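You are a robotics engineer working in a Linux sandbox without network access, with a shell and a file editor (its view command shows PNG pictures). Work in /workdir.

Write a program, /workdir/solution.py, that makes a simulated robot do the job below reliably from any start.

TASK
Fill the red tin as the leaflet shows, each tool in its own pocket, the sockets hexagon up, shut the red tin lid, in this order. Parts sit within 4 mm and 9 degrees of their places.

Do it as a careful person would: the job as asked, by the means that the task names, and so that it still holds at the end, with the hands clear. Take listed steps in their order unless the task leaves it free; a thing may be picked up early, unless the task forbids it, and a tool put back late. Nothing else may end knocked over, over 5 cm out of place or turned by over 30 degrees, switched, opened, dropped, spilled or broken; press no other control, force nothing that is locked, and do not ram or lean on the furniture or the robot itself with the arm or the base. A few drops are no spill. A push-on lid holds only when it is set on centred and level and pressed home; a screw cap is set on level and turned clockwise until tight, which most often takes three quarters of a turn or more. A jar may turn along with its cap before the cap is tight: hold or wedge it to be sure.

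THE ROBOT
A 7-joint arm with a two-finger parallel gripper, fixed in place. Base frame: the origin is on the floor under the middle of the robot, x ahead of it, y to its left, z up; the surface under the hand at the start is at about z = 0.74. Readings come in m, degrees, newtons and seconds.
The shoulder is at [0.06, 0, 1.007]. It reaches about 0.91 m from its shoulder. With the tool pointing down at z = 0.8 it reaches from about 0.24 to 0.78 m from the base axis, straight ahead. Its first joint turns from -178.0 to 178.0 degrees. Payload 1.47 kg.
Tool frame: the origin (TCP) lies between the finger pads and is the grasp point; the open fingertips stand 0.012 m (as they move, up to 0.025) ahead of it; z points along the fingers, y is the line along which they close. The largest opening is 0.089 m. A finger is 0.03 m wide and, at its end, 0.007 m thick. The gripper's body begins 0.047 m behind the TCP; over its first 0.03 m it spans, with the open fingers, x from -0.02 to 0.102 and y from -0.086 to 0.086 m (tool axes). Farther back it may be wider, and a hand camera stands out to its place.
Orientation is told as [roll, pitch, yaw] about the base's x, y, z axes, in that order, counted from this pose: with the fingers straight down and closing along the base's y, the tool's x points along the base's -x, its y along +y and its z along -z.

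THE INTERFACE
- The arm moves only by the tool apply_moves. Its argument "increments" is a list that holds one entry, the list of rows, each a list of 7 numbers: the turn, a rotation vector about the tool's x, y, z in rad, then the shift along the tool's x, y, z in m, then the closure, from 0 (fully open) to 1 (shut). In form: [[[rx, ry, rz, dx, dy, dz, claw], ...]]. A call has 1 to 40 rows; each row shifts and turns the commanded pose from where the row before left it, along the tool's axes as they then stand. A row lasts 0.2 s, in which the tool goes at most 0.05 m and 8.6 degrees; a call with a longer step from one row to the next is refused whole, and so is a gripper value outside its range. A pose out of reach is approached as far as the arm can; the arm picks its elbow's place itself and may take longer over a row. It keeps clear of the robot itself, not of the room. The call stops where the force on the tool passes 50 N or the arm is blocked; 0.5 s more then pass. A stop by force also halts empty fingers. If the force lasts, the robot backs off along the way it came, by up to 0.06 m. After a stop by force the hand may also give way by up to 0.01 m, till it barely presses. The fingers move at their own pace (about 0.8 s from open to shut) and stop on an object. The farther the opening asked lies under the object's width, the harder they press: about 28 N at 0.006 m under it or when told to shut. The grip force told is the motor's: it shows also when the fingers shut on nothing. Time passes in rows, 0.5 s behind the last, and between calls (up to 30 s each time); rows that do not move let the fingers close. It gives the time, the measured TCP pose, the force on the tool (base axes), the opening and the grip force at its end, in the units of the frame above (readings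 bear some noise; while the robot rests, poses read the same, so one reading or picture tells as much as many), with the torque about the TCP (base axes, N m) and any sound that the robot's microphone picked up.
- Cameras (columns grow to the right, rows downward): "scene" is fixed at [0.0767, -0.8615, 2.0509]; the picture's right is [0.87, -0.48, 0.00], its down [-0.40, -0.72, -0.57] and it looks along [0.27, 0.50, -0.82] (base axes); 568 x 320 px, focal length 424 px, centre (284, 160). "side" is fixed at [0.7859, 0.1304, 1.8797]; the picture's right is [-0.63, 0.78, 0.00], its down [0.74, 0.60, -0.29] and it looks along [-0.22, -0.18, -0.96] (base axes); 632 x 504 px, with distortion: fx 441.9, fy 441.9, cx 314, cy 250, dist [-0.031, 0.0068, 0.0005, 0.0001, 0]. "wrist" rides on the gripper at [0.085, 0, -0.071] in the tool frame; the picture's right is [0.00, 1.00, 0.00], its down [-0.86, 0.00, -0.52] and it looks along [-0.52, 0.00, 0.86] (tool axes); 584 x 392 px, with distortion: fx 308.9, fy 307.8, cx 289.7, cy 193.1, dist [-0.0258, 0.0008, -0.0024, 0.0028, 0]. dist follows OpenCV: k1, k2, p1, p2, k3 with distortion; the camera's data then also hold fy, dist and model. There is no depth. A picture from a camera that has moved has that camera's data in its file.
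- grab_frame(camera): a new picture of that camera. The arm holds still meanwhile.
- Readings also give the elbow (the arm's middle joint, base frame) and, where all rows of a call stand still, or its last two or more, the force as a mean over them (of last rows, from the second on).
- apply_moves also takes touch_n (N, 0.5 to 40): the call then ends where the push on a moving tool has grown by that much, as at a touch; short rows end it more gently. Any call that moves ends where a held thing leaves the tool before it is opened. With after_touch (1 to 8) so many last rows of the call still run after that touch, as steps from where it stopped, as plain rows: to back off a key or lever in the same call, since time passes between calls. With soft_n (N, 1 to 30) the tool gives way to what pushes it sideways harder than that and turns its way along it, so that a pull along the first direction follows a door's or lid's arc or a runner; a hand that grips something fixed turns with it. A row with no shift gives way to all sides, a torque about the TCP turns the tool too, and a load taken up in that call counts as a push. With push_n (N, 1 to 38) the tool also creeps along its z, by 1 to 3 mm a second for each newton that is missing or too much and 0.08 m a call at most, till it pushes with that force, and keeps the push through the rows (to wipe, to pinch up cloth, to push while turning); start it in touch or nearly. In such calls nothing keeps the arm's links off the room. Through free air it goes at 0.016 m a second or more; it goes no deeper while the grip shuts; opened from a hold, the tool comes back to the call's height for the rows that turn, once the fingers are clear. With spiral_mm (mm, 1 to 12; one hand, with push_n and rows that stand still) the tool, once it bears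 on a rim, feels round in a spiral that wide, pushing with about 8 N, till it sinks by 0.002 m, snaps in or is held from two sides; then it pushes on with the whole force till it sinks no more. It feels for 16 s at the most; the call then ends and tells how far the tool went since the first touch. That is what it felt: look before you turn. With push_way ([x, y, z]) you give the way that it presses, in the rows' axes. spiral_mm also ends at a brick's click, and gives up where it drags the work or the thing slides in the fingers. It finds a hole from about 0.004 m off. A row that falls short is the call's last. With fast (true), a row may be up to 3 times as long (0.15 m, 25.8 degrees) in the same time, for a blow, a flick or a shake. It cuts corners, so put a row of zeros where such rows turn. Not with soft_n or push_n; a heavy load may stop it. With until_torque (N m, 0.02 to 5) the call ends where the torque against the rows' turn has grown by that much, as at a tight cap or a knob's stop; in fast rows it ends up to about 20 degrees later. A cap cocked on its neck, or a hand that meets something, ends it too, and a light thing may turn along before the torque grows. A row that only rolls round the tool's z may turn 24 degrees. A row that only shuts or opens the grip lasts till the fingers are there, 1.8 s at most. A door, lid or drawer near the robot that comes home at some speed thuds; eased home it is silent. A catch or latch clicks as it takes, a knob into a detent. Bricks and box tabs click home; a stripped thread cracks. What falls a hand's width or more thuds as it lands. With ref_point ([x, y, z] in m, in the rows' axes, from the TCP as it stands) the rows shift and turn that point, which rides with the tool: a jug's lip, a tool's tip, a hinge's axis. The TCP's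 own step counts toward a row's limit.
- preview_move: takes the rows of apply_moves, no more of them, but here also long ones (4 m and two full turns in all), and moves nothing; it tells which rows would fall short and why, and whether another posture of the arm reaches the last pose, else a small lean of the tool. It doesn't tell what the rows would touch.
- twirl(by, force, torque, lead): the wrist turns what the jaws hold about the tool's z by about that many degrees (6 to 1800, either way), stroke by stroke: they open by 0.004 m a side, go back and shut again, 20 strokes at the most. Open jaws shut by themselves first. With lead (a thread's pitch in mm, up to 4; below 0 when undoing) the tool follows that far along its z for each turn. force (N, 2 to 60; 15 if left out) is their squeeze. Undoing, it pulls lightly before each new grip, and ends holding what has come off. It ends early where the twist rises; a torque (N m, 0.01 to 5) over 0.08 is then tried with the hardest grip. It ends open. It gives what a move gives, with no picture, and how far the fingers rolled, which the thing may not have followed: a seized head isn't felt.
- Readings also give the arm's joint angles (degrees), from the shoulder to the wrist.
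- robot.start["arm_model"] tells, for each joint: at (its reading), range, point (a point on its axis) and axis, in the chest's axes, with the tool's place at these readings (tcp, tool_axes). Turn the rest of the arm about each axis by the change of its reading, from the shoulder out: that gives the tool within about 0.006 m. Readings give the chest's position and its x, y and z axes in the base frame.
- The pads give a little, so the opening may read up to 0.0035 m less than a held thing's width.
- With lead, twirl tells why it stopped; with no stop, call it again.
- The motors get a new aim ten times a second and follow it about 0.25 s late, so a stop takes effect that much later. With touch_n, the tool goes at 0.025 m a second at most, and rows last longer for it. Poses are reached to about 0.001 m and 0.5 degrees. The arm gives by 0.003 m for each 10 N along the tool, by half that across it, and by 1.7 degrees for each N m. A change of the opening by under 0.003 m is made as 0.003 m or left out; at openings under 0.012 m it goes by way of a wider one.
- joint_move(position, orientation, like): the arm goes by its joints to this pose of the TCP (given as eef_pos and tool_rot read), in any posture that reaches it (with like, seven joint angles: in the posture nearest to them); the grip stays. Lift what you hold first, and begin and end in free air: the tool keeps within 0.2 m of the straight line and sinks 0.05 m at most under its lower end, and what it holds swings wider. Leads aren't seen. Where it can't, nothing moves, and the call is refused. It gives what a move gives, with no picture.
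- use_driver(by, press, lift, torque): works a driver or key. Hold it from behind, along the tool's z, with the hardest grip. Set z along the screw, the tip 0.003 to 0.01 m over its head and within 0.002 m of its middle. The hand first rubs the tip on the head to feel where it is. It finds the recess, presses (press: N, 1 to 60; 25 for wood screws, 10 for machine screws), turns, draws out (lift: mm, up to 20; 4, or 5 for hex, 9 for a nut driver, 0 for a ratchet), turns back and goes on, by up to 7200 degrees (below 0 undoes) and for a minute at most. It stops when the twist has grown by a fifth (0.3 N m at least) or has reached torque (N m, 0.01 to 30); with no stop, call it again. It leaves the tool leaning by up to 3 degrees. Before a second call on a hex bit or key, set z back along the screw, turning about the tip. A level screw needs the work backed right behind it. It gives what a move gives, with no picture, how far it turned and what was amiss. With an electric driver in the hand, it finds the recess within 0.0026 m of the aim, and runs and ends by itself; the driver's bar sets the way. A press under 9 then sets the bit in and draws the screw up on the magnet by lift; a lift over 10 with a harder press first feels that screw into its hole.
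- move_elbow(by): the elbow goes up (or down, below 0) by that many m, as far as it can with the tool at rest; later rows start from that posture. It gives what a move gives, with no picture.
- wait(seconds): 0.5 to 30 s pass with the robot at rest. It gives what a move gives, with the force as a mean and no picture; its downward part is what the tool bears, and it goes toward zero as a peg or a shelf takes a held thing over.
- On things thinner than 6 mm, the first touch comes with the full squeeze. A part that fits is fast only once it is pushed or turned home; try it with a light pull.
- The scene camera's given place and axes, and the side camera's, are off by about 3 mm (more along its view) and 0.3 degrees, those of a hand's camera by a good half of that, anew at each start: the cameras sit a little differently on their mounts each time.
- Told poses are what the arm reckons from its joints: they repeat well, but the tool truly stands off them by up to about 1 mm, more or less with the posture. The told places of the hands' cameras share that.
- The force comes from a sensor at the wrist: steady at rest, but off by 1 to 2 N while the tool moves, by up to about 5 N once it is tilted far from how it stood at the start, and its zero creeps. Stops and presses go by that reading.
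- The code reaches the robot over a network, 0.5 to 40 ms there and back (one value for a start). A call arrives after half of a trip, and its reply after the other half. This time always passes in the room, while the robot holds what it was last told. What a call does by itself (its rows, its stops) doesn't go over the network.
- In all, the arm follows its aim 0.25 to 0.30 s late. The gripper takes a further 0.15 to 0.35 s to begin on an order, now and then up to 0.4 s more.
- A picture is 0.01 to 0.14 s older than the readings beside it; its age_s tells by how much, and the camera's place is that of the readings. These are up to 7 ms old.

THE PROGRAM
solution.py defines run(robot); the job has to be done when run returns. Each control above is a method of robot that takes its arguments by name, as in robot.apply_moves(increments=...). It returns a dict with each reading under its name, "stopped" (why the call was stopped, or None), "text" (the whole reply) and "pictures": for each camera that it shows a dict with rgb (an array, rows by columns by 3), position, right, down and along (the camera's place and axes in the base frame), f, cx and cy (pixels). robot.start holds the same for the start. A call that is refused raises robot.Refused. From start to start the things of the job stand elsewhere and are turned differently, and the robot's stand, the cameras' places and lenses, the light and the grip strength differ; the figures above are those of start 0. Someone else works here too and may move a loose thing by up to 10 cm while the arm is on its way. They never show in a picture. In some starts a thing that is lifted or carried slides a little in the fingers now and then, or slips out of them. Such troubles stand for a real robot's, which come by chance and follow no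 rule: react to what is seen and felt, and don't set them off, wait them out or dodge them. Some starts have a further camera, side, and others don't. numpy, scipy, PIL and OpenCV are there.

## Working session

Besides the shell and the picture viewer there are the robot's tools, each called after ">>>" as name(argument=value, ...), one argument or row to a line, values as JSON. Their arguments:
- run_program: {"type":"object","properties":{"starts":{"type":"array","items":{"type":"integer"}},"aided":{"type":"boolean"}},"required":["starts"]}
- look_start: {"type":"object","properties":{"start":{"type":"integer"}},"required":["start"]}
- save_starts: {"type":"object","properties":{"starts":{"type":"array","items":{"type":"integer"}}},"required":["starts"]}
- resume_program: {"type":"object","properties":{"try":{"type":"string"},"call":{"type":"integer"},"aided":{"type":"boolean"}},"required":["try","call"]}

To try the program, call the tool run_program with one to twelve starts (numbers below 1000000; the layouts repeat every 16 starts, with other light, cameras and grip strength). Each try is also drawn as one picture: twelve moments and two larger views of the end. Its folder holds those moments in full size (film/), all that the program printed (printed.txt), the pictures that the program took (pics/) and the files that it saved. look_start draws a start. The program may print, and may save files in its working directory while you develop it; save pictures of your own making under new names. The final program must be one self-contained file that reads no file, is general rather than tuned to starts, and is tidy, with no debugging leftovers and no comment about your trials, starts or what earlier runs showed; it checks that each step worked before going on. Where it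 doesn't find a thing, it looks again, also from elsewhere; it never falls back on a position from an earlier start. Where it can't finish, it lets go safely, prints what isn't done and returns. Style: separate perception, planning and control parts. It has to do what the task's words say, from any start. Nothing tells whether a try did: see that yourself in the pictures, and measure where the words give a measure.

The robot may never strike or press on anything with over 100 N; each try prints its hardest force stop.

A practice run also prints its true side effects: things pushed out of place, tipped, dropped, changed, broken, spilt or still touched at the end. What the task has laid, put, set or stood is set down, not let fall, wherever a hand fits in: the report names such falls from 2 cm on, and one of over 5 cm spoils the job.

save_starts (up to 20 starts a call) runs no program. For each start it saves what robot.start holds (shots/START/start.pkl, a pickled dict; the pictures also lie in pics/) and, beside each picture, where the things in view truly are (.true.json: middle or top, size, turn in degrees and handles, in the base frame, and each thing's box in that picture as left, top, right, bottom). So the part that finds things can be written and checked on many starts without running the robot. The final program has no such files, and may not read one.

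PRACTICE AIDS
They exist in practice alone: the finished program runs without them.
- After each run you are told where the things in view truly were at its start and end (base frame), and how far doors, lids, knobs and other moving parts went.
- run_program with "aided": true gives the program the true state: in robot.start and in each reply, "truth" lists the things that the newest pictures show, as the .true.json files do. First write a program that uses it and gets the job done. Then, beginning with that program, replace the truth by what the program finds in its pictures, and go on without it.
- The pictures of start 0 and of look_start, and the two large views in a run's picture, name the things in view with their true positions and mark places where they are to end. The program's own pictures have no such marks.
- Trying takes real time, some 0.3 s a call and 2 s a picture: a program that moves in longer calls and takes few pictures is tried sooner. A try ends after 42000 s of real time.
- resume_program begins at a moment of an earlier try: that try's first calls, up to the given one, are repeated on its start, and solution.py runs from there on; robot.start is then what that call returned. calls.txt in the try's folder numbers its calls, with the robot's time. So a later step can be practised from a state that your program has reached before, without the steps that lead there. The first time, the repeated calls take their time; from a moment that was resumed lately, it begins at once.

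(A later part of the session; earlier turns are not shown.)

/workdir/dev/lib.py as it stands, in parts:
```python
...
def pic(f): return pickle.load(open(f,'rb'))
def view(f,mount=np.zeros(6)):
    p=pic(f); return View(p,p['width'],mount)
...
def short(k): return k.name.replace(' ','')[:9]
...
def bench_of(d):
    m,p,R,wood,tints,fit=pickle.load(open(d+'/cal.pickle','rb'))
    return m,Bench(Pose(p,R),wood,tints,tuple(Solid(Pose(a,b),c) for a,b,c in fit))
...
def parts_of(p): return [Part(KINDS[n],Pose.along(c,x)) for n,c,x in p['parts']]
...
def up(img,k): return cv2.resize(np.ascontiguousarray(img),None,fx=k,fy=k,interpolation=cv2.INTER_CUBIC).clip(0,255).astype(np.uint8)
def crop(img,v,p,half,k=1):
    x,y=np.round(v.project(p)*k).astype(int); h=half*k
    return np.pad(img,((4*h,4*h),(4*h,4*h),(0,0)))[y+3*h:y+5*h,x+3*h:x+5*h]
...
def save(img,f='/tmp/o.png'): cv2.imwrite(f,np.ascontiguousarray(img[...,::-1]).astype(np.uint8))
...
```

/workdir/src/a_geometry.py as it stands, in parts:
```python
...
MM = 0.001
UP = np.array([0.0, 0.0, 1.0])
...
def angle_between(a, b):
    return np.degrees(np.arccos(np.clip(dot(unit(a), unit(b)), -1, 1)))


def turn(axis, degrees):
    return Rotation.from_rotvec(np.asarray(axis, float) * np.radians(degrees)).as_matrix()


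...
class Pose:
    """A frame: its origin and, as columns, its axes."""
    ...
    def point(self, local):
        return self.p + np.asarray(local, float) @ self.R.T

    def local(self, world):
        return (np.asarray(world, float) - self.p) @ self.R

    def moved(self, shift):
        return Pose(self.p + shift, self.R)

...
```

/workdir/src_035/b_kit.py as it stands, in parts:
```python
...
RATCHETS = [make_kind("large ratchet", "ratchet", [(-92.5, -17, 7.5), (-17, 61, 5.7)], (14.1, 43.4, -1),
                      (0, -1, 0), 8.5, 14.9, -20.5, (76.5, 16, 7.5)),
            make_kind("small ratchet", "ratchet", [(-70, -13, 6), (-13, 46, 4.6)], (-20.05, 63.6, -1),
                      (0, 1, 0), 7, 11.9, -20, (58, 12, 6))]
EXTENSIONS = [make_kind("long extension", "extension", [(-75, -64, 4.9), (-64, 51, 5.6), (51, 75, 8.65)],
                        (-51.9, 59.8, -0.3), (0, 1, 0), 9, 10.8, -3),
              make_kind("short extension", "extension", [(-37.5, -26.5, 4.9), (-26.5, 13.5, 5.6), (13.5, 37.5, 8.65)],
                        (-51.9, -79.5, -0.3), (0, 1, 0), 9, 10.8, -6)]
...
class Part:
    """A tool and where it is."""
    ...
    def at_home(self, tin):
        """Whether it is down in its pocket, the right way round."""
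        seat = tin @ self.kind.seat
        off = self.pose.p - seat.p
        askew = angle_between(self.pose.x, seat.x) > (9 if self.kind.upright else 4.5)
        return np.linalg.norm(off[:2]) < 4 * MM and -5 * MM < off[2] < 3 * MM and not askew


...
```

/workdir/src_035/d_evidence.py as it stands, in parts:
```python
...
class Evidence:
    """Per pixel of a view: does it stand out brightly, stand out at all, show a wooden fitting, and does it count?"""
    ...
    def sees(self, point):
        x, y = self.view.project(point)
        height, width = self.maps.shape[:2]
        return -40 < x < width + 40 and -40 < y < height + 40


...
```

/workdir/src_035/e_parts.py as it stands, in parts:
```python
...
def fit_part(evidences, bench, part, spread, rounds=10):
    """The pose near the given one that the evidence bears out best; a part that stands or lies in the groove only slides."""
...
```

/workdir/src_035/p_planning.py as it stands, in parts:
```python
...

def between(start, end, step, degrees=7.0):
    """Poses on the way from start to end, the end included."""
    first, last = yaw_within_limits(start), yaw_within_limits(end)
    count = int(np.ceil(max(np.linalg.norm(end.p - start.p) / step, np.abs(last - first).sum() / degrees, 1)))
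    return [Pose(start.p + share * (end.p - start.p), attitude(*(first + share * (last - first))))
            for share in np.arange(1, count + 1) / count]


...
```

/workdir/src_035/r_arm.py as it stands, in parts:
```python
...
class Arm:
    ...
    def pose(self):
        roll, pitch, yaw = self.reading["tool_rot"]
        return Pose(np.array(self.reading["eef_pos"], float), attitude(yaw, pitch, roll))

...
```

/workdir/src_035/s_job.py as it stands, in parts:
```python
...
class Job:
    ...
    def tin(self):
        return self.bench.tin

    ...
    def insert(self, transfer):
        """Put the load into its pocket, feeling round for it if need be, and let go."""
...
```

```bash
cd /workdir && cat src/b_kit.py; ls start0/pics; ls *.png dev/*.png 2>/dev/null | head
```

```text
# ======================================================================================
# The kit. Places are given in the tin's frame: the origin lies in the middle of the
# foam's top, u runs toward the hinge, v along it, and w upward.
# ======================================================================================

NOMINAL_TABLE_Z = 0.74
TABLE_W, BOARD_W, RIM_W = -29.3 * MM, -17.3 * MM, 2.7 * MM
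TIN_HALF = np.array([80, 146]) * MM
BOARD_MIDDLE, BOARD_HALF = np.array([62, 0]) * MM, np.array([160, 360]) * MM
TROUGH, TROUGH_W = np.array([-68.0, 31.4, 26.0, 79.5]) * MM, -12 * MM     # room for the fingers: its u and v limits
LEAFLET_FOOT_U, LEAFLET_LEAN, WALL_U, WALL_V = 228 * MM, 28.0, 430 * MM, 605 * MM
LEAFLET_FROM_V = 170 * MM
RACK_HEIGHT, REST_HEIGHT = 11 * MM, 15 * MM       # of the wooden fittings on the board
RACK_HOLE = 9 * MM                                # its depth
RACK_LENGTH = 60 * MM                             # a fitting longer than this is the rack for the bits
HINGE = np.array([81 * MM, 0, RIM_W])
LID_OPEN, LID_UPRIGHT, LID_AJAR = 130.0, 80.0, 4.0         # angles at which the lid is left
LID_LENGTH, LID_DEPTH = 161 * MM, 24.2 * MM
BEHIND_LID = np.array([(95, 225), (-160, 160)]) * MM        # u and v limits of the ground that the open lid hangs over
TAB, TAB_WIDTH = np.array([-167.5, 0, 5]) * MM, 34 * MM     # the tab, in the lid's frame
GROOVE = np.array([-3.4, 0, 20.7]) * MM                     # the lid's inner corner along the hinge, where things come to rest
GROOVE_WIDTH = 60 * MM                                      # how much of the lid's inside counts to it

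# Size, outer diameter, diameter along the middle of the rim, v of the pocket and v of its printed number, in mm.
SOCKET_TABLE = ((22, 29.7, 27.7, 119.7, 119.76), (19, 26.1, 24.05, 81.9, 81.54), (17, 23.7, 21.55, 47.2, 47.34),
                (15, 21.4, 19.2, 14.9, 14.52), (14, 20.1, 18.0, -15.6, -16.03), (13, 18.8, 16.65, -44.8, -45.26),
                (12, 17.8, 15.55, -72.85, -73.22), (11, 17.0, 14.5, -100.05, -100.11), (10, 16.2, 13.5, -126.4, -126.85))
SOCKET_U, NUMBER_U = 57.9, 37.4
RING_TABLE = {"red": (16, -78), "yellow": (16, -102), "green": (16, -126),
              "blue": (-16, -78), "orange": (-16, -102), "white": (-16, -126)}
RING_RADIUS, RING_HOLE = 8 * MM, 4.05 * MM
NUMBER_MARKS = np.array([(NUMBER_U, row[-1], 0) for row in SOCKET_TABLE]) * MM
RING_MARKS = np.array([(u, v, 0) for u, v in RING_TABLE.values()]) * MM
MARKS = np.vstack([NUMBER_MARKS, RING_MARKS])


@dataclass(frozen=True, eq=False)
class Kind:
    """One tool of the set. Its own x axis points to the hexagon, tip, head or collar."""
    name: str
    family: str
    body: np.ndarray        # cylinders along the axis: from, to, radius
    seat: Pose              # where it belongs, in the tin's frame
    sink: float             # how deep it lies in the foam there
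    grip_width: float       # the opening read when it is held
    grip_at: float = 0.0    # where along the axis a long tool is held
    head: tuple = ()        # a ratchet's head: place along the axis, radius, half height
    ring: float = 0.0       # a socket's diameter along the middle of its rim
    colour: str = ""

    @property
    def upright(self):
        return self.family in ("socket", "bit")

    @property
    def half_length(self):
        return -self.body[0, 0]

    @property
    def radius(self):
        return self.body[:, 2].max()


def make_kind(name, family, body, centre, axis, sink, grip_width, grip_at=0, head=(), **more):
    return Kind(name, family, np.array(body, float) * MM, Pose.along(np.array(centre) * MM, axis),
                sink * MM, grip_width * MM, grip_at * MM, tuple(x * MM for x in head), **more)


SOCKETS = [make_kind(f"{size} mm socket", "socket", [(-15, 15, d / 2)], (SOCKET_U, v, 3), UP, 12, d + 0.1, ring=ring * MM)
           for size, d, ring, v, _ in SOCKET_TABLE]
BITS = [make_kind(f"{colour} bit", "bit", [(-15, 4.5, 3.5), (4.5, 15, 2.3)], (u, v, 5), UP, 10, 6.8, colour=colour)
        for colour, (u, v) in RING_TABLE.items()]
RATCHETS = [make_kind("large ratchet", "ratchet", [(-92.5, -17, 7.5), (-17, 61, 5.7)], (14.1, 43.4, -1),
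                      (0, -1, 0), 8.5, 14.9, -20.5, (76.5, 16, 7.5)),
            make_kind("small ratchet", "ratchet", [(-70, -13, 6), (-13, 46, 4.6)], (-20.05, 63.6, -1),
                      (0, 1, 0), 7, 11.9, -20, (58, 12, 6))]
EXTENSIONS = [make_kind("long extension", "extension", [(-75, -64, 4.9), (-64, 51, 5.6), (51, 75, 8.65)],
                        (-51.9, 59.8, -0.3), (0, 1, 0), 9, 10.8, -3),
              make_kind("short extension", "extension", [(-37.5, -26.5, 4.9), (-26.5, 13.5, 5.6), (13.5, 37.5, 8.65)],
                        (-51.9, -79.5, -0.3), (0, 1, 0), 9, 10.8, -6)]
LEAFLET_STEPS = [SOCKETS[:4], SOCKETS[4:], BITS, RATCHETS, EXTENSIONS]
LEAFLET_ORDER = [kind for step in LEAFLET_STEPS for kind in step]


@dataclass(frozen=True, eq=False)
class Part:
    """A tool and where it is."""
    kind: Kind
    pose: Pose
    sky: tuple = (0, 0, 1)      # the way to the open, whose light its chrome mirrors

    @property
    def standing(self):
        return abs(self.pose.x[2]) > 0.8

    @property
    def fallen(self):
        """Whether a socket or bit lies on its side or stands on its head."""
        return self.kind.upright and self.pose.x[2] <= 0.8

    def reversed(self):
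        return replace(self, pose=Pose.along(self.pose.p, -self.pose.x))

    def at_home(self, tin):
        """Whether it is down in its pocket, the right way round."""
        seat = tin @ self.kind.seat
        off = self.pose.p - seat.p
        askew = angle_between(self.pose.x, seat.x) > (9 if self.kind.upright else 4.5)
        return np.linalg.norm(off[:2]) < 4 * MM and -5 * MM < off[2] < 3 * MM and not askew


def part_solids(part):
    """Cylinders that make up a part."""
    solids = [Solid.between(part.pose, (a, -r, -r), (b, r, r), round=True) for a, b, r in part.kind.body]
    if part.kind.head:
        place, radius, half = part.kind.head
        drive = part.pose @ Pose(np.array([place, 0, 0]), turn((0, 1, 0), -90))
        solids.append(Solid.between(drive, (-half, -radius, -radius), (21 * MM, radius, radius), round=True))
    return solids


def floor_level(uv, foam=0.0):
    """The w of the foam, the board or the table at these places of the tin's frame."""
    uv = np.asarray(uv)[..., :2]
    in_tin = np.all(np.abs(uv) < TIN_HALF, axis=-1)
    on_board = np.all(np.abs(uv - BOARD_MIDDLE) < BOARD_HALF, axis=-1)
    return np.where(in_tin, foam, np.where(on_board, BOARD_W, TABLE_W))


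def in_trough(uv):
    return np.all((TROUGH[::2] < uv[:2]) & (uv[:2] < TROUGH[1::2]))


def is_rack(fitting):
    return fitting.half.max() > RACK_LENGTH / 2


def lid_frame(tin, angle):
    """The lid at an angle: x runs from its free edge to the hinge, z out of its top."""
    return tin @ Pose(HINGE, turn((0, 1, 0), angle))


def in_groove(tin, point):
    x, y, z = lid_frame(tin, LID_OPEN).local(point)
    return -GROOVE_WIDTH < x < 0 and abs(y) < TIN_HALF[1] and 0 < z < LID_DEPTH


def behind_lid(tin, part):
    place = tin.local(part.pose.p)[:2]
    return np.all((BEHIND_LID[:, 0] < place) & (place < BEHIND_LID[:, 1])) and not in_groove(tin, part.pose.p)


def board_solid(tin):
    return Solid.between(tin, (*(BOARD_MIDDLE - BOARD_HALF), TABLE_W), (*(BOARD_MIDDLE + BOARD_HALF), BOARD_W))


def tin_solid(tin):
    return Solid.between(tin, (*-TIN_HALF, BOARD_W), (*TIN_HALF, RIM_W))


def lid_solid(tin, angle):
    return Solid.between(lid_frame(tin, angle), (-LID_LENGTH, -TIN_HALF[1], 0), (0, TIN_HALF[1], LID_DEPTH))


def leaflet_solid(tin, v_from=-WALL_V):
    foot = tin @ Pose(np.array([LEAFLET_FOOT_U, 0, TABLE_W]), turn((0, 1, 0), LEAFLET_LEAN))
    return Solid.between(foot, (0, v_from, 0), (0.1, WALL_V, 0.31))


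# The hand, in the tool's frame.
FULL_OPENING = 88.8 * MM
PAD_HALF, FINGER_END = 15 * MM, 7 * MM       # half of a finger's width, and its thickness at the end
CAMERA_MOUNT = np.array([0.0857, 0.0, -0.0713])
CAMERA_LOOKS = unit(np.array([-0.52, 0.0, 0.86]))


def fingertip_reach(opening):
    """How far the fingertips stand ahead of the TCP; they swing on links."""
    return np.sqrt(0.055 ** 2 - (0.035465 - (FULL_OPENING - opening) / 2) ** 2) - 0.0299


000_scene.json
000_scene.png
000_side.json
000_side.png
000_wrist.json
000_wrist.png
```

```bash
cd /workdir && ls runs | head -8; ls runs/001*/ | head -30; ls runs/037_start189/film
```

```text
010_start40
010_start43
011_start40
012_start40
012_start41
013_start42
013_start43
014_start44
00_0s.png
01_37s.png
02_100s.png
03_156s.png
04_234s.png
05_331s.png
06_479s.png
07_659s.png
08_905s.png
09_1059s.png
10_1241s.png
11_1425s.pngls: cannot access 'runs/001*/': No such file or directory
```

```bash
cd /workdir && python3 - <<'E'
import glob,json,cv2,numpy as np
best=[]
for d in ['runs/037_start189','runs/037_start186','runs/037_start184']:
    for f in sorted(glob.glob(d+'/pics/*_wrist.png'))[:40]:
        x=cv2.imread(f); h=cv2.cvtColor(x,cv2.COLOR_BGR2HSV)
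        g=x.mean(2); s=((g>150)&(h[...,1]<40)).mean()*np.abs(cv2.Laplacian(g,cv2.CV_64F)).mean()
        best.append((s,f))
best.sort(reverse=True); print(best[:4])
t=[cv2.imread(f) for _,f in best[:4]]
cv2.imwrite('/tmp/o.png',np.vstack([np.hstack(t[:2]),np.hstack(t[2:])]))
E
```

```text
[(np.float64(1.3357499439934168), 'runs/037_start186/pics/032_wrist.png'), (np.float64(1.0084219763053932), 'runs/037_start189/pics/031_wrist.png'), (np.float64(0.9289899678488673), 'runs/037_start186/pics/029_wrist.png'), (np.float64(0.9176985212286869), 'runs/037_start189/pics/029_wrist.png')]
```

View /tmp/o.png

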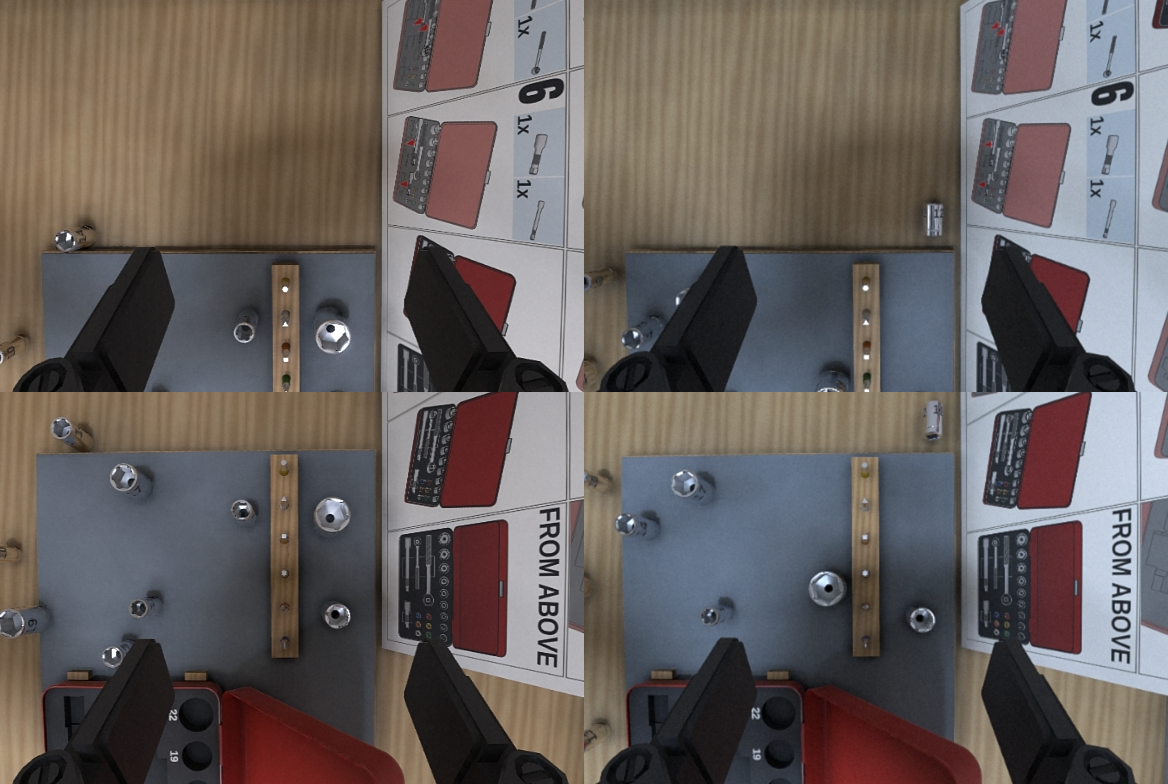

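```bash
cd /workdir && grep -H "NOTSEATED" runs/03[156]_*/log.txt runs/02[4789]_*/log.txt | cut -c1-150; grep -n -A32 "^def in_its_seat" src/*.py | cut -d- -f3- | cut -c1-160; cat dev/lib.py | head -60
```

```text
runs/031_start160/log.txt:## in_its_seat NOTSEATED checkseat 13 mm socket [ 57.9 -44.8   3. ] ax [0.0, 0.0, 1.0] 
runs/031_start161/log.txt:## in_its_seat NOTSEATED checkseat short extension [-51.9 -79.5  -0.3] ax [0.0, 1.0, 0.0] 
runs/031_start164/log.txt:## in_its_seat NOTSEATED checkseat yellow bit [  16. -102.    5.] ax [0.0, 0.0, 1.0] 
runs/031_start165/log.txt:## in_its_seat NOTSEATED checkseat yellow bit [  16. -102.    5.] ax [0.0, 0.0, 1.0] 
runs/031_start166/log.txt:## in_its_seat NOTSEATED checkseat 11 mm socket [  57.9 -100.     3. ] ax [0.0, 0.0, 1.0] 
runs/031_start166/log.txt:## in_its_seat NOTSEATED checkseat 11 mm socket [  57.9 -100.     3. ] ax [0.0, 0.0, 1.0] 
runs/036_start177/log.txt:## in_its_seat NOTSEATED checkseat short extension [-51.9 -79.5  -0.3] ax [0.0, 1.0, 0.0] 
runs/024_start128/log.txt:## in_its_seat NOTSEATED checkseat 22 mm socket [ 57.9 119.7   3. ] ax [0.0, 0.0, 1.0] 
runs/024_start128/log.txt:## in_its_seat NOTSEATED checkseat short extension [-51.9 -79.5  -0.3] ax [0.0, 1.0, 0.0] 
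runs/024_start129/log.txt:## in_its_seat NOTSEATED checkseat short extension [-51.9 -79.5  -0.3] ax [0.0, 1.0, 0.0] 
runs/024_start130/log.txt:## in_its_seat NOTSEATED checkseat large ratchet [14.1 43.1 -1. ] ax [-0.0, -1.0, 0.0] 
runs/024_start130/log.txt:## in_its_seat NOTSEATED checkseat large ratchet [14.1 43.1 -1. ] ax [-0.0, -1.0, 0.0] 
runs/024_start135/log.txt:## in_its_seat NOTSEATED checkseat large ratchet [14.1 43.1 -1. ] ax [0.0, -1.0, 0.0] 
runs/027_start138/log.txt:## in_its_seat NOTSEATED checkseat 12 mm socket [ 57.9 -72.8   3. ] ax [0.0, 0.0, 1.0] 
runs/027_start140/log.txt:## in_its_seat NOTSEATED checkseat 22 mm socket [ 57.9 119.7   3. ] ax [0.0, 0.0, 1.0] 
runs/027_start140/log.txt:## in_its_seat NOTSEATED checkseat 19 mm socket [57.9 81.9  3. ] ax [0.0, 0.0, 1.0] 
runs/028_start145/log.txt:## in_its_seat NOTSEATED checkseat short extension [-51.9 -79.5  -0.3] ax [-0.0, 1.0, 0.0] 
runs/028_start147/log.txt:## in_its_seat NOTSEATED checktin 14 mm socket [ 57.9 -15.6   3. ] ax [0.0, 0.0, 1.0] 
runs/028_start147/log.txt:## in_its_seat NOTSEATED checkseat 14 mm socket [ 57.9 -15.6   3. ] ax [0.0, 0.0, 1.0] 
runs/028_start147/log.txt:## in_its_seat NOTSEATED checktin 13 mm socket [ 57.9 -44.8   3. ] ax [0.0, 0.0, 1.0] 
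runs/028_start147/log.txt:## in_its_seat NOTSEATED checktin 11 mm socket [  57.9 -100.1    3. ] ax [0.0, 0.0, 1.0] 
runs/028_start147/log.txt:## in_its_seat NOTSEATED checkseat 11 mm socket [  57.9 -100.1    3. ] ax [0.0, 0.0, 1.0] 
runs/028_start147/log.txt:## in_its_seat NOTSEATED checkseat 14 mm socket [ 57.9 -15.6   3. ] ax [0.0, 0.0, 1.0] 
runs/028_start147/log.txt:## in_its_seat NOTSEATED checktin 13 mm socket [ 57.9 -44.8   3. ] ax [0.0, 0.0, 1.0] 
runs/028_start148/log.txt:## in_its_seat NOTSEATED checkseat large ratchet [14.1 43.4 -1. ] ax [0.0, -1.0, 0.0] 
runs/029_start152/log.txt:## in_its_seat NOTSEATED checkseat white bit [ -16. -126.    5.] ax [0.0, 0.0, 1.0] 
runs/029_start152/log.txt:## in_its_seat NOTSEATED checkseat white bit [ -16. -126.    5.] ax [0.0, 0.0, 1.0] 
runs/029_start153/log.txt:## in_its_seat NOTSEATED checkseat 15 mm socket [57.9 14.9  3. ] ax [0.0, 0.0, 1.0] 
runs/029_start153/log.txt:## in_its_seat NOTSEATED checkseat large ratchet [14.1 43.4 -1. ] ax [0.0, -1.0, 0.0] 
runs/029_start153/log.txt:## in_its_seat NOTSEATED checkseat large ratchet [14.1 43.4 -1. ] ax [0.0, -1.0, 0.0] 
runs/029_start153/log.txt:## in_its_seat NOTSEATED checkseat 15 mm socket [57.9 14.9  3. ] ax [0.0, 0.0, 1.0] 
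runs/029_start153/log.txt:## in_its_seat NOTSEATED checkseat 15 mm socket [57.9 14.9  3. ] ax [0.0, 0.0, 1.0] 
runs/029_start159/log.txt:## in_its_seat NOTSEATED checkseat 22 mm socket [ 57.9 119.7   3. ] ax [0.0, 0.0, 1.0] 
runs/029_start159/log.txt:## in_its_seat NOTSEATED checkseat large ratchet [14.1 43.4 -1. ] ax [-0.0, -1.0, 0.0] 
src/f_details.py:188:def in_its_seat(views, bench, kind, others):
    """Whether close views show this kind of tool where it belongs."""
    seated = Part(kind, bench.tin @ kind.seat)
    if kind.family == "bit":
        tint = shank_tint(views, seated)
        return tint_gap(tint, bench.tints[kind.colour] + SHANK_SHADE) < tint_gap(tint, bench.tints["hole"])
    if kind.family == "socket":
        rim = fit_rim(views, Rim.of(seated), 0.7 * MM, 1 * MM, grow=0.3 * MM)
        return rim.contrast > CLEAR_RIM and np.linalg.norm(rim.centre - Rim.of(seated).centre) < 3.5 * MM
    match = fit_part([Evidence(view, bench, others) for view in views], bench, seated, 2 * MM)
    return match.quality > 0.5 and match.part.at_home(bench.tin)


def lid_angle(view, tin):
    """The angle at which the lid best covers what is red in a view from above."""
    red = soft(view.tone @ (0, 0.5, -2) / 0.8) - 0.5

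    def covered(angle):
        return np.sum((red * view.free)[view.shows(lid_solid(tin, angle))])

    rough = max(np.arange(0, LID_OPEN + 1, 5), key=covered)
    return max(np.clip(rough + np.arange(-4, 5), 0, LID_OPEN), key=covered)


import glob,pickle,os,sys,time
src=''.join(open(f).read() for f in sorted(glob.glob('/workdir/src/[a-y]_*.py')))
open('/tmp/sol_lib.py','w').write(src)
sys.path.insert(0,'/tmp')
from sol_lib import *
import sol_lib as S
np.set_printoptions(precision=2,suppress=True,linewidth=170)
def pic(f): return pickle.load(open(f,'rb'))
def view(f,mount=np.zeros(6)):
    p=pic(f); return View(p,p['width'],mount)
NUM={'twenty-two':22,'nineteen':19,'seventeen':17,'fifteen':15,'fourteen':14,'thirteen':13,'twelve':12,'eleven':11,'ten':10}
def size(k): return int(k.name[:2])
def kind_of(name):
    w=name.split()
    if 'leaflet' in name: return None
    if 'socket' in name: return next(k for k in SOCKETS if size(k)==NUM[w[0]])
    if w[-1]=='bit': return next(k for k in BITS if k.colour==w[0])
    if w[-1]=='ratchet': return RATCHETS[w[0]=='small']
    if w[-1]=='extension': return EXTENSIONS[w[0]=='short']
def short(k): return k.name.replace(' ','')[:9]
def cal(d):
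    m,p,R=pickle.load(open(d+'/cal.pickle','rb'))[:3]; return m,Pose(p,R)
def bench_of(d):
    m,p,R,wood,tints,fit=pickle.load(open(d+'/cal.pickle','rb'))
    return m,Bench(Pose(p,R),wood,tints,tuple(Solid(Pose(a,b),c) for a,b,c in fit))
KINDS={k.name:k for k in LEAFLET_ORDER}
def parts_of(p): return [Part(KINDS[n],Pose.along(c,x)) for n,c,x in p['parts']]
def pf(d,n): return glob.glob(f'{d}/{n:03d}_*.pkl')[0]
def draw(img,v,part,col=(0,255,0),k=1):
    for s in part_solids(part):
        cv2.polylines(img,[cv2.convexHull(np.round((v.project(s.corners())+.5)*k-.5).astype(np.int32))],True,col,1)
def up(img,k): return cv2.resize(np.ascontiguousarray(img),None,fx=k,fy=k,interpolation=cv2.INTER_CUBIC).clip(0,255).astype(np.uint8)
def crop(img,v,p,half,k=1):
    x,y=np.round(v.project(p)*k).astype(int); h=half*k
    return np.pad(img,((4*h,4*h),(4*h,4*h),(0,0)))[y+3*h:y+5*h,x+3*h:x+5*h]
def evimg(e): return (np.dstack([e.maps[...,BRIGHT],e.maps[...,ANY],0.4*e.maps[...,KNOWN]])*255).clip(0,255).astype(np.uint8)
def save(img,f='/tmp/o.png'): cv2.imwrite(f,np.ascontiguousarray(img[...,::-1]).astype(np.uint8))
def tool_of(p):
    r,pi,y=p['tool_rot']; return Pose(np.array(p['eef_pos']),attitude(y,pi,r))
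def truth_parts(p,fresh=False):
    out={}
    for n,t in p['truth'].items():
        k=kind_of(n)
        if k is None or (fresh and t['seen']!=p['n']): continue
        y=np.radians(t['yaw']); c=np.array(t['centre'],float)
        if k.upright: a=np.radians(t['tilt']); ax=np.cos(a)*UP+np.sin(a)*np.array([np.sin(y),-np.cos(y),0])
        else: ax=np.array([np.cos(y),np.sin(y),0])*(-1 if k.family=='extension' else 1)
        if k.head: c[2]-=0.0065 if k is RATCHETS[0] else 0.0075
        out[k]=Part(k,Pose.along(c,ax))
    return out
```

```bash
cd /workdir && cat > dev/seatq.py <<'E'
import sys; sys.path.insert(0,'/workdir/dev')
from lib import *
for kind in EXTENSIONS[::-1]+RATCHETS:
  rows=[]
  for d in sorted(glob.glob('runs/03[156]_*')):
    fs=sorted(glob.glob(f'{d}/*_{short(kind)}_checkseat.pkl'))[:2]
    if len(fs)<2: continue
    m,b=bench_of(d); vs=[view(f,m) for f in fs]; others=parts_of(pic(fs[0]))
    seated=Part(kind,b.tin@kind.seat)
    mt=fit_part([Evidence(v,b,others) for v in vs],b,seated,2*MM)
    off=b.tin.local(mt.part.pose.p)-kind.seat.p
    rows.append((mt.quality,angle_between(mt.part.pose.x,seated.pose.x),*(off*1e3),int(d[-3:])))
  r=np.array(rows); print(kind.name,'min',r.min(0)[:5],'max',r.max(0)[:5])
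  for x in r[np.argsort(r[:,0])[:3]]: print('   q',x)
  for x in r[np.argsort(-r[:,1])[:3]]: print('   a',x)
E
python3 dev/seatq.py; grep -n -A40 "^def fit_part" src/e_parts.py | cut -d- -f2- | cut -c1-170
```

```text
short extension min [ 0.57  0.84 -0.95 -1.55 -2.11] max [0.8  8.23 1.82 2.53 1.6 ]
   q [  0.57   3.21   1.82   0.16  -0.84 166.  ]
   q [  0.6    1.54   0.79   0.65  -1.9  162.  ]
   q [  0.61   1.52   0.51  -0.5   -0.22 182.  ]
   a [  0.8    8.23   0.84   2.06   1.6  177.  ]
   a [  0.8    7.76  -0.18   2.53   1.53 161.  ]
   a [  0.57   3.21   1.82   0.16  -0.84 166.  ]
long extension min [ 0.64  0.55 -0.5  -0.52 -2.37] max [ 0.83  1.44  2.16  2.1  -0.42]
   q [  0.64   1.44   0.53   2.1   -2.35 166.  ]
   q [  0.66   0.58   0.87  -0.42  -2.37 162.  ]
   q [  0.69   0.56   1.23   0.35  -2.06 175.  ]
   a [  0.64   1.44   0.53   2.1   -2.35 166.  ]
   a [  0.73   1.19   0.83   0.57  -1.3  169.  ]
   a [  0.81   1.06   1.27  -0.52  -1.61 161.  ]
large ratchet min [ 0.51  1.05  0.2  -2.92 -1.47] max [0.73 3.11 1.95 1.37 1.75]
   q [  0.51   2.68   1.95   0.47   0.5  166.  ]
   q [  0.53   2.07   0.85   0.98   0.08 162.  ]
   q [  0.56   1.96   0.52   1.1    0.49 182.  ]
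   a [  0.62   3.11   1.93   1.37   1.75 160.  ]
   a [  0.51   2.68   1.95   0.47   0.5  166.  ]
   a [  0.61   2.66   1.38   1.12  -1.21 164.  ]
small ratchet min [ 0.67  0.74 -0.42  0.58 -2.57] max [0.8  2.12 1.45 2.24 1.4 ]
   q [  0.67   1.6    0.69   0.85  -1.24 166.  ]
   q [  0.68   2.06   0.86   2.24  -0.6  162.  ]
   q [  0.68   1.4    0.77   1.14  -1.45 175.  ]
   a [  0.74   2.12  -0.39   0.58  -1.18 183.  ]
   a [  0.68   2.06   0.86   2.24  -0.6  162.  ]
   a [  0.76   1.94   0.12   2.1    0.3  167.  ]
102:def fit_part(evidences, bench, part, spread, rounds=10):
    """The pose near the given one that the evidence bears out best; a part that stands or lies in the groove only slides."""
    evidences = [evidence for evidence in evidences if evidence.sees(part.pose.p)]
    lever = max(part.kind.half_length, 0.02)

    def rate(changes):
        outstanding, in_sight = support(evidences, part, changes)
        return outstanding - EVEN_ODDS * in_sight - (0 if part.standing else in_sight.mean() * unrest(part, changes, bench))

    freedom = np.array([1, 1, 0, 0, 0] if part.standing else [1, 1, 0.7, 1.3 / lever, 0.7 / lever])
    if in_groove(bench.tin, part.pose.p):
        freedom = np.r_[np.abs(bench.tin.y), 0, 0]
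    return Match.of(evidences, changed(part, climb(rate, spread * freedom, rounds)))


def footprint(part, step):
    """What stands out of a part seen from above, as a grid of areas around its middle."""
    places, areas, _ = telling_patches(part, part.pose.p + UP)
    reach = int(part.kind.half_length / step) + 3
    cells = np.round((places @ part.pose.R.T)[:, :2] / step).astype(int) + reach
    grid = np.zeros((2 * reach + 1,) * 2, np.float32)
    np.add.at(grid, tuple(cells.T), areas)
    return cv2.GaussianBlur(grid, (0, 0), 0.7)


def proposals(evidences, bench, window, kinds):
    """Rough poses of these kinds, standing or lying, wherever a window of the ground looks like them."""
    tin, step, margin = bench.tin, 2 * MM, max(kind.half_length for kind in kinds)
    ground = plane_grid(tin, *(window + (-margin, margin)), step)
    places = tin.local(ground)[..., :2]
    ground = ground + floor_level(places)[..., None] * UP
    under_lid = np.all(np.abs(places - (TIN_HALF[0] + 0.045, 0)) < (0.05, TIN_HALF[1]), axis=-1) & (bench.lid == LID_OPEN)
    inside = np.all((places >= window[:, 0]) & (places <= window[:, 1]), axis=-1) & ~under_lid

    @cache
    def odds(height):
        layers = mean_evidence(evidences, ground + height * UP)
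        return ((layers[..., ANY] + layers[..., BRIGHT]) / 2 - 0.3) * np.minimum(layers[..., KNOWN], 1)

    for kind, standing in product(kinds, (True, False)):
        if standing and not kind.upright:
```

```bash
cd /workdir && cat > dev/seatq2.py <<'E'
import sys; sys.path.insert(0,'/workdir/dev')
from lib import *
kind=EXTENSIONS[1]; rows=[]
for d in ['runs/031_start161','runs/036_start177','runs/036_start178']:
    fs=sorted(glob.glob(f'{d}/*_{short(kind)}_checkseat.pkl'))[:2]+sorted(glob.glob(f'{d}/*_checktin.pkl'))[:2]
    m,b=bench_of(d); t=[]
    for f in fs:
        v=view(f,m); t.append(crop(up(pic(f)['rgb'],2),v,b.tin.point(kind.seat.p),80,2))
    rows.append(np.hstack(t))
save(np.vstack(rows))
E
python3 dev/seatq2.py; grep -A70 "SEAT short extension" runs/036_start177/log.txt | grep -E "^##|touch_n" | cut -c1-210 | head -30
```

```text
## plan_step SEAT short extension pick [103.   0.  -0.] place [90. 12. -0.] w 11.2 o 23.2 goal [-51.9 -79.5   6.7] 
## confirm short extension [ -50.4 -395.   -16.6] ax [-0.23, 0.95, 0.21]  
661 apply 9 {'touch_n': 3.0} t 1278.0 [0.5046, -0.5316, 0.776] [0.2, 0.2, 103.2] F [0.4, -0.4, 0.1] w 0.0228 0.1 [-59, 60, 17, 59, -16, 63, 34]  
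## relocate_tin [ 0.4 -0.3 -0.1] 
667 apply 5 {'touch_n': 3.0} t 1288.0 [0.5043, -0.2113, 0.797] [-0.1, 12.1, 89.9] F [0.4, -0.3, 0.3] w 0.0108 27.9 [-39, 18, 17, 127, -30, 34, 91] stopped in row 5: the force on the tool changed by as much as w
## lower short -2.7 
## in_its_seat NOTSEATED checkseat short extension [-51.9 -79.5  -0.3] ax [0.0, 1.0, 0.0] 
## survey 1 loose, 1 missing, rough: short ext[-51 -77] (6s)
## plan_step SEAT short extension pick [89. -3. -0.] place [90.  0.  0.] w 11.2 o 23.2 goal [-51.9 -79.5   4.7] 
## confirm short extension [-150.3  -79.4  -21.9] ax [0.02, 1.0, 0.06]  
754 apply 9 {'touch_n': 3.0} t 1440.9 [0.4044, -0.2184, 0.7678] [0.2, -3.4, 89.1] F [0.5, -0.3, -0.2] w 0.0228 0.0 [-13, 13, -20, 140, 14, 31, 47]  
## relocate_tin [-0.  -0.1 -0.2] 
760 apply 6 {'touch_n': 3.0} t 1449.5 [0.5033, -0.2173, 0.7941] [0.0, 0.0, 90.1] F [0.1, 0.0, -0.3] w 0.0108 28.0 [-9, 21, -18, 123, 10, 38, 57] stopped in row 6: the force on the tool changed by as much as was
## lower short -0.5 
## in_its_seat checkseat short extension [-51.9 -79.5  -0.3] ax [0.0, 1.0, 0.0] 
## in_its_seat checktin 14 mm socket [ 57.9 -15.6   3. ] ax [0.0, 0.0, 1.0] 
## in_its_seat checktin 13 mm socket [ 57.9 -44.8   3. ] ax [0.0, 0.0, 1.0] 
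## in_its_seat checktin 12 mm socket [ 57.9 -72.8   3. ] ax [0.0, 0.0, 1.0] 
## in_its_seat checktin 11 mm socket [  57.9 -100.     3. ] ax [0.0, 0.0, 1.0] 
## in_its_seat checktin 10 mm socket [  57.9 -126.4    3. ] ax [0.0, 0.0, 1.0] 
## in_its_seat checktin red bit [ 16. -78.   5.] ax [0.0, 0.0, 1.0] 
## in_its_seat checktin yellow bit [  16. -102.    5.] ax [0.0, 0.0, 1.0] 
## in_its_seat checktin green bit [  16. -126.    5.] ax [0.0, 0.0, 1.0] 
## in_its_seat checktin blue bit [-16. -78.   5.] ax [0.0, 0.0, 1.0] 
## in_its_seat checktin orange bit [ -16. -102.    5.] ax [0.0, 0.0, 1.0] 
## in_its_seat checktin white bit [ -16. -126.    5.] ax [0.0, 0.0, 1.0] 
## in_its_seat checktin short extension [-51.9 -79.5  -0.3] ax [0.0, 1.0, 0.0] 
## in_its_seat checktin 22 mm socket [ 57.9 119.7   3. ] ax [0.0, 0.0, 1.0] 
## in_its_seat checktin 19 mm socket [57.9 81.9  3. ] ax [0.0, 0.0, 1.0] 
## in_its_seat checktin 17 mm socket [57.9 47.2  3. ] ax [0.0, 0.0, 1.0] 
```

View /tmp/o.png

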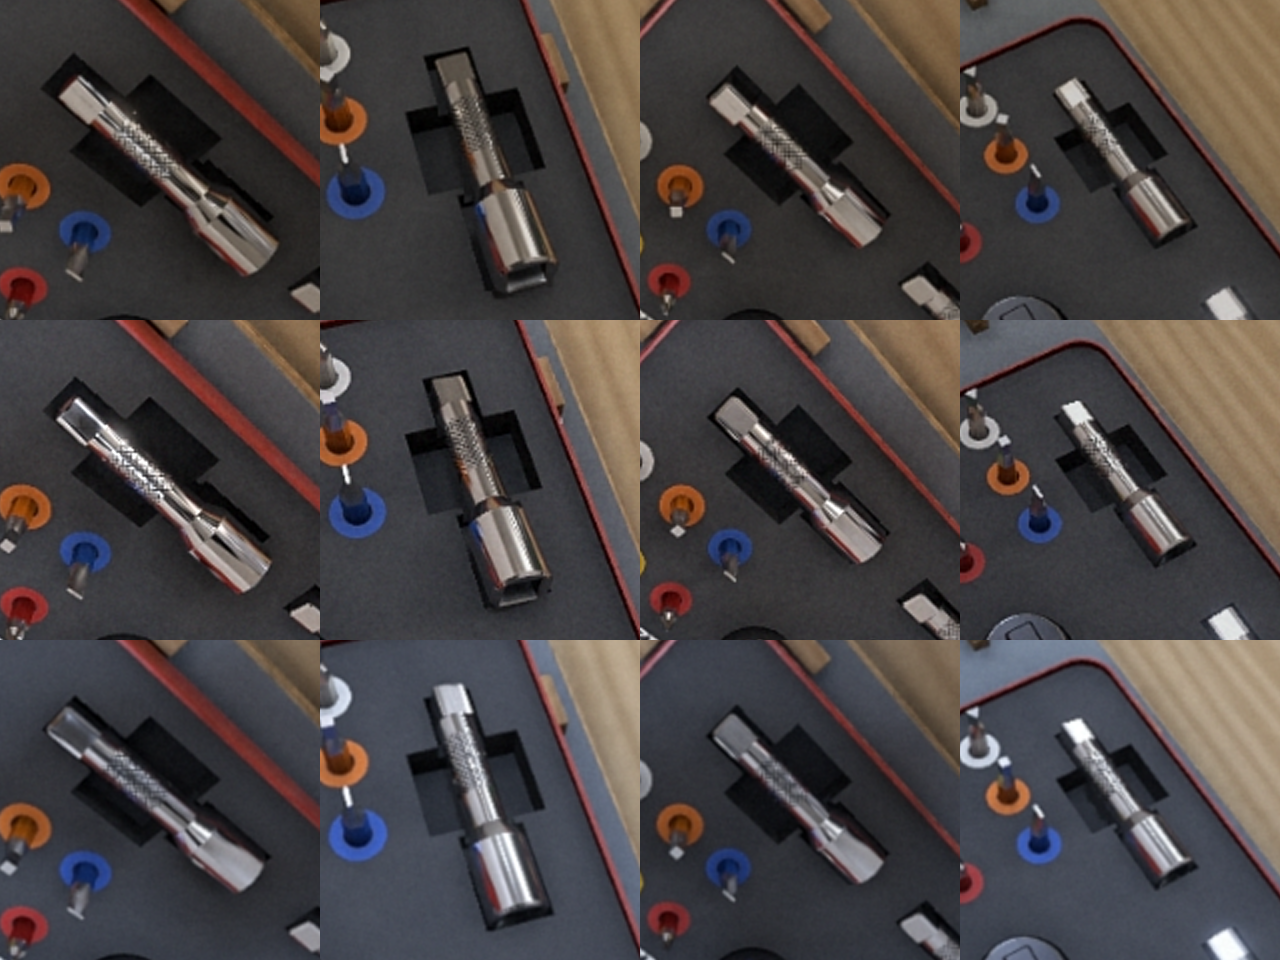

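```bash
cd /workdir && cat > dev/seatq3.py <<'E'
import sys; sys.path.insert(0,'/workdir/dev')
from lib import *
def q(d,fs,kind):
    m,b=bench_of(d); vs=[view(f,m) for f in fs]; others=[p for p in parts_of(pic(fs[0])) if p.kind is not kind]
    seated=Part(kind,b.tin@kind.seat)
    ev=[Evidence(v,b,others) for v in vs]
    if not all(e.sees(seated.pose.p) for e in ev): return None
    mt=fit_part(ev,b,seated,2*MM)
    return (mt.quality,angle_between(mt.part.pose.x,seated.pose.x),mt.part.at_home(b.tin),int(d[-3:]))
runs=sorted(glob.glob('runs/03[156]_*')+glob.glob('runs/02[89]_*'))
for kind in RATCHETS+EXTENSIONS:
  full,empty=[],[]
  for d in runs:
    fs=sorted(glob.glob(f'{d}/*_checktin.pkl'))
    if len(fs)>=4:
        r=q(d,fs[2:4] if kind.seat.p[1]>0 else fs[:2],kind)
        if r: full.append(r)
    for tag in ('bluebit','redbit'):
        fs=sorted(glob.glob(f'{d}/*_{tag}_checkseat.pkl'))[:2] if kind.seat.p[1]<0 else sorted(glob.glob(f'{d}/*_{"17mmsocke" if tag=="redbit" else "19mmsocke"}_checkseat.pkl'))[:2]
        if len(fs)==2:
            r=q(d,fs,kind)
            if r: empty.append(r)
  f=np.array(full); e=np.array(empty)
  print(kind.name,'full n',len(f),np.sort(f[:,0])[:5],'not home',f[f[:,2]==0],'| empty n',len(e),np.sort(e[:,0])[-5:] if len(e) else None,flush=True)
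E
python3 dev/seatq3.py
```

```text
large ratchet full n 24 [0.59 0.61 0.62 0.62 0.62] not home [] | empty n 48 [0.02 0.02 0.02 0.03 0.05]
small ratchet full n 24 [0.59 0.6  0.62 0.63 0.64] not home [] | empty n 48 [0.09 0.09 0.09 0.1  0.11]
long extension full n 24 [0.68 0.68 0.7  0.72 0.74] not home [] | empty n 48 [0.05 0.05 0.05 0.07 0.08]
short extension full n 24 [0.62 0.62 0.66 0.66 0.67] not home [] | empty n 48 [0.01 0.02 0.02 0.02 0.02]
```

```bash
cd /workdir && ls -d runs/02[4789]_* | while read d; do n=$(ls $d/*.pkl 2>/dev/null | wc -l); echo -n "${d#runs/}:$n "; done; echo; cat >> dev/seatq3.py <<'E'
E
cat > dev/seatq4.py <<'E'
import sys; sys.path.insert(0,'/workdir/dev')
from lib import *
# seated tools judged as if their seat lay elsewhere: what a tool that is out of its seat by so much would score
rng=np.random.default_rng(0)
for kind in RATCHETS+EXTENSIONS:
  out={}
  for d in sorted(glob.glob('runs/036_*'))[:6]:
    fs=sorted(glob.glob(f'{d}/*_{short(kind)}_checkseat.pkl'))[-2:]
    m,b=bench_of(d); vs=[view(f,m) for f in fs]; others=[p for p in parts_of(pic(fs[0])) if p.kind is not kind]
    ev=[Evidence(v,b,others) for v in vs]; s=b.tin@kind.seat
    for name,pose in dict(up8=s.moved(-UP*8*MM),side7=s.moved(b.tin.x*7*MM-UP*7*MM),side4=s.moved(-b.tin.x*4*MM-UP*7*MM),along8=s.moved(b.tin.y*8*MM-UP*4*MM),yaw8=Pose(s.p-UP*7*MM,turn(UP,8)@s.R),yaw20=Pose(s.p-UP*7*MM,turn(UP,20)@s.R),rev=Pose(s.p-UP*4*MM,turn(UP,180)@s.R)).items():
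        mt=fit_part(ev,b,Part(kind,pose),2*MM); off=mt.part.pose.p-pose.p
        home=np.linalg.norm(off[:2])<4*MM and -5*MM<off[2]<3*MM and angle_between(mt.part.pose.x,pose.x)<4.5
        out.setdefault(name,[]).append(mt.quality if home else -1)
  print(kind.name,{k:round(float(max(v)),2) for k,v in out.items()},flush=True)
E
python3 dev/seatq4.py
```

```text
024_start128:0 024_start129:0 024_start130:0 024_start131:0 024_start132:0 024_start133:0 024_start134:0 024_start135:0 027_start136:0 027_start137:0 027_start138:0 027_start139:0 027_start140:0 027_start141:0 027_start142:0 027_start143:0 028_start144:0 028_start145:0 028_start146:0 028_start147:0 028_start148:0 028_start149:0 028_start150:0 028_start151:0 029_start152:0 029_start153:0 029_start154:0 029_start155:0 029_start156:0 029_start157:0 029_start158:0 029_start159:0 
large ratchet {'up8': -1.0, 'side7': -1.0, 'side4': -1.0, 'along8': -1.0, 'yaw8': -1.0, 'yaw20': -1.0, 'rev': 0.64}
small ratchet {'up8': -1.0, 'side7': -1.0, 'side4': -1.0, 'along8': -1.0, 'yaw8': -1.0, 'yaw20': -1.0, 'rev': 0.63}
long extension {'up8': -1.0, 'side7': -1.0, 'side4': -1.0, 'along8': -1.0, 'yaw8': -1.0, 'yaw20': -1.0, 'rev': 0.8}
short extension {'up8': -1.0, 'side7': -1.0, 'side4': -1.0, 'along8': -1.0, 'yaw8': -1.0, 'yaw20': -1.0, 'rev': -1.0}
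```

```bash
cd /workdir && grep -n "quality" src/*.py | cut -c1-170 && sed -i 's/return match.quality > 0.5 and match.part.at_home(bench.tin)/return match.quality > 0.35 and match.part.at_home(bench.tin)/' src/f_details.py && sed -i 's/^def between(start, end/def poses_between(start, end/' src/p_planning.py && sed -i -E 's/([ (\[])between\(/\1poses_between(/g' src/p_planning.py src/r_arm.py src/s_job.py src/t_lid.py && diff -r src_035 src; dev/build.sh && python3 dev/lint.py; df -h /workdir | tail -1
```

```text
src/e_parts.py:81:    quality: float      # the share of it that stands out
src/e_parts.py:201:            if match.quality > 0.48 and match.views > 0.6 and match.score > 8:
src/f_details.py:88:    return best.part if best.quality > Match.of(evidences, socket).quality - 0.1 else None
src/f_details.py:185:    return match.quality > 0.4 or match.views < 0.1
src/f_details.py:198:    return match.quality > 0.5 and match.part.at_home(bench.tin)
diff -r src_035/a_geometry.py src/a_geometry.py
39,42d38
< def wrapped(degrees):
<     return (degrees + 180) % 360 - 180
< 
< 
diff -r src_035/f_details.py src/f_details.py
198c198
<     return match.quality > 0.5 and match.part.at_home(bench.tin)
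---
>     return match.quality > 0.35 and match.part.at_home(bench.tin)
diff -r src_035/p_planning.py src/p_planning.py
51c51
< def between(start, end, step, degrees=7.0):
---
> def poses_between(start, end, step, degrees=7.0):
136c136
<         turning = [start] + between(start, Pose(goal.p, goal.R), step=1.0, degrees=15)
---
>         turning = [start] + poses_between(start, Pose(goal.p, goal.R), step=1.0, degrees=15)
152,153c152,153
<             way = [tool for a, b in zip(stops, stops[1:]) for tool in between(a, b, 0.015, 10)]
<             rises = between(start, ends[0], 0.02)[1:] + between(goal, ends[1], 0.02)
---
>             way = [tool for a, b in zip(stops, stops[1:]) for tool in poses_between(a, b, 0.015, 10)]
>             rises = poses_between(start, ends[0], 0.02)[1:] + poses_between(goal, ends[1], 0.02)
diff -r src_035/r_arm.py src/r_arm.py
59c59
<             leg = between(last, point, step)
---
>             leg = poses_between(last, point, step)
75c75
<         if self.send(between(start, target, step), touch_n=force):
---
>         if self.send(poses_between(start, target, step), touch_n=force):
2129 solution.py
unused ['_', 'run']
undefined set()
longest line 138
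/dev/vda        252G   17G   65G  21% /
```

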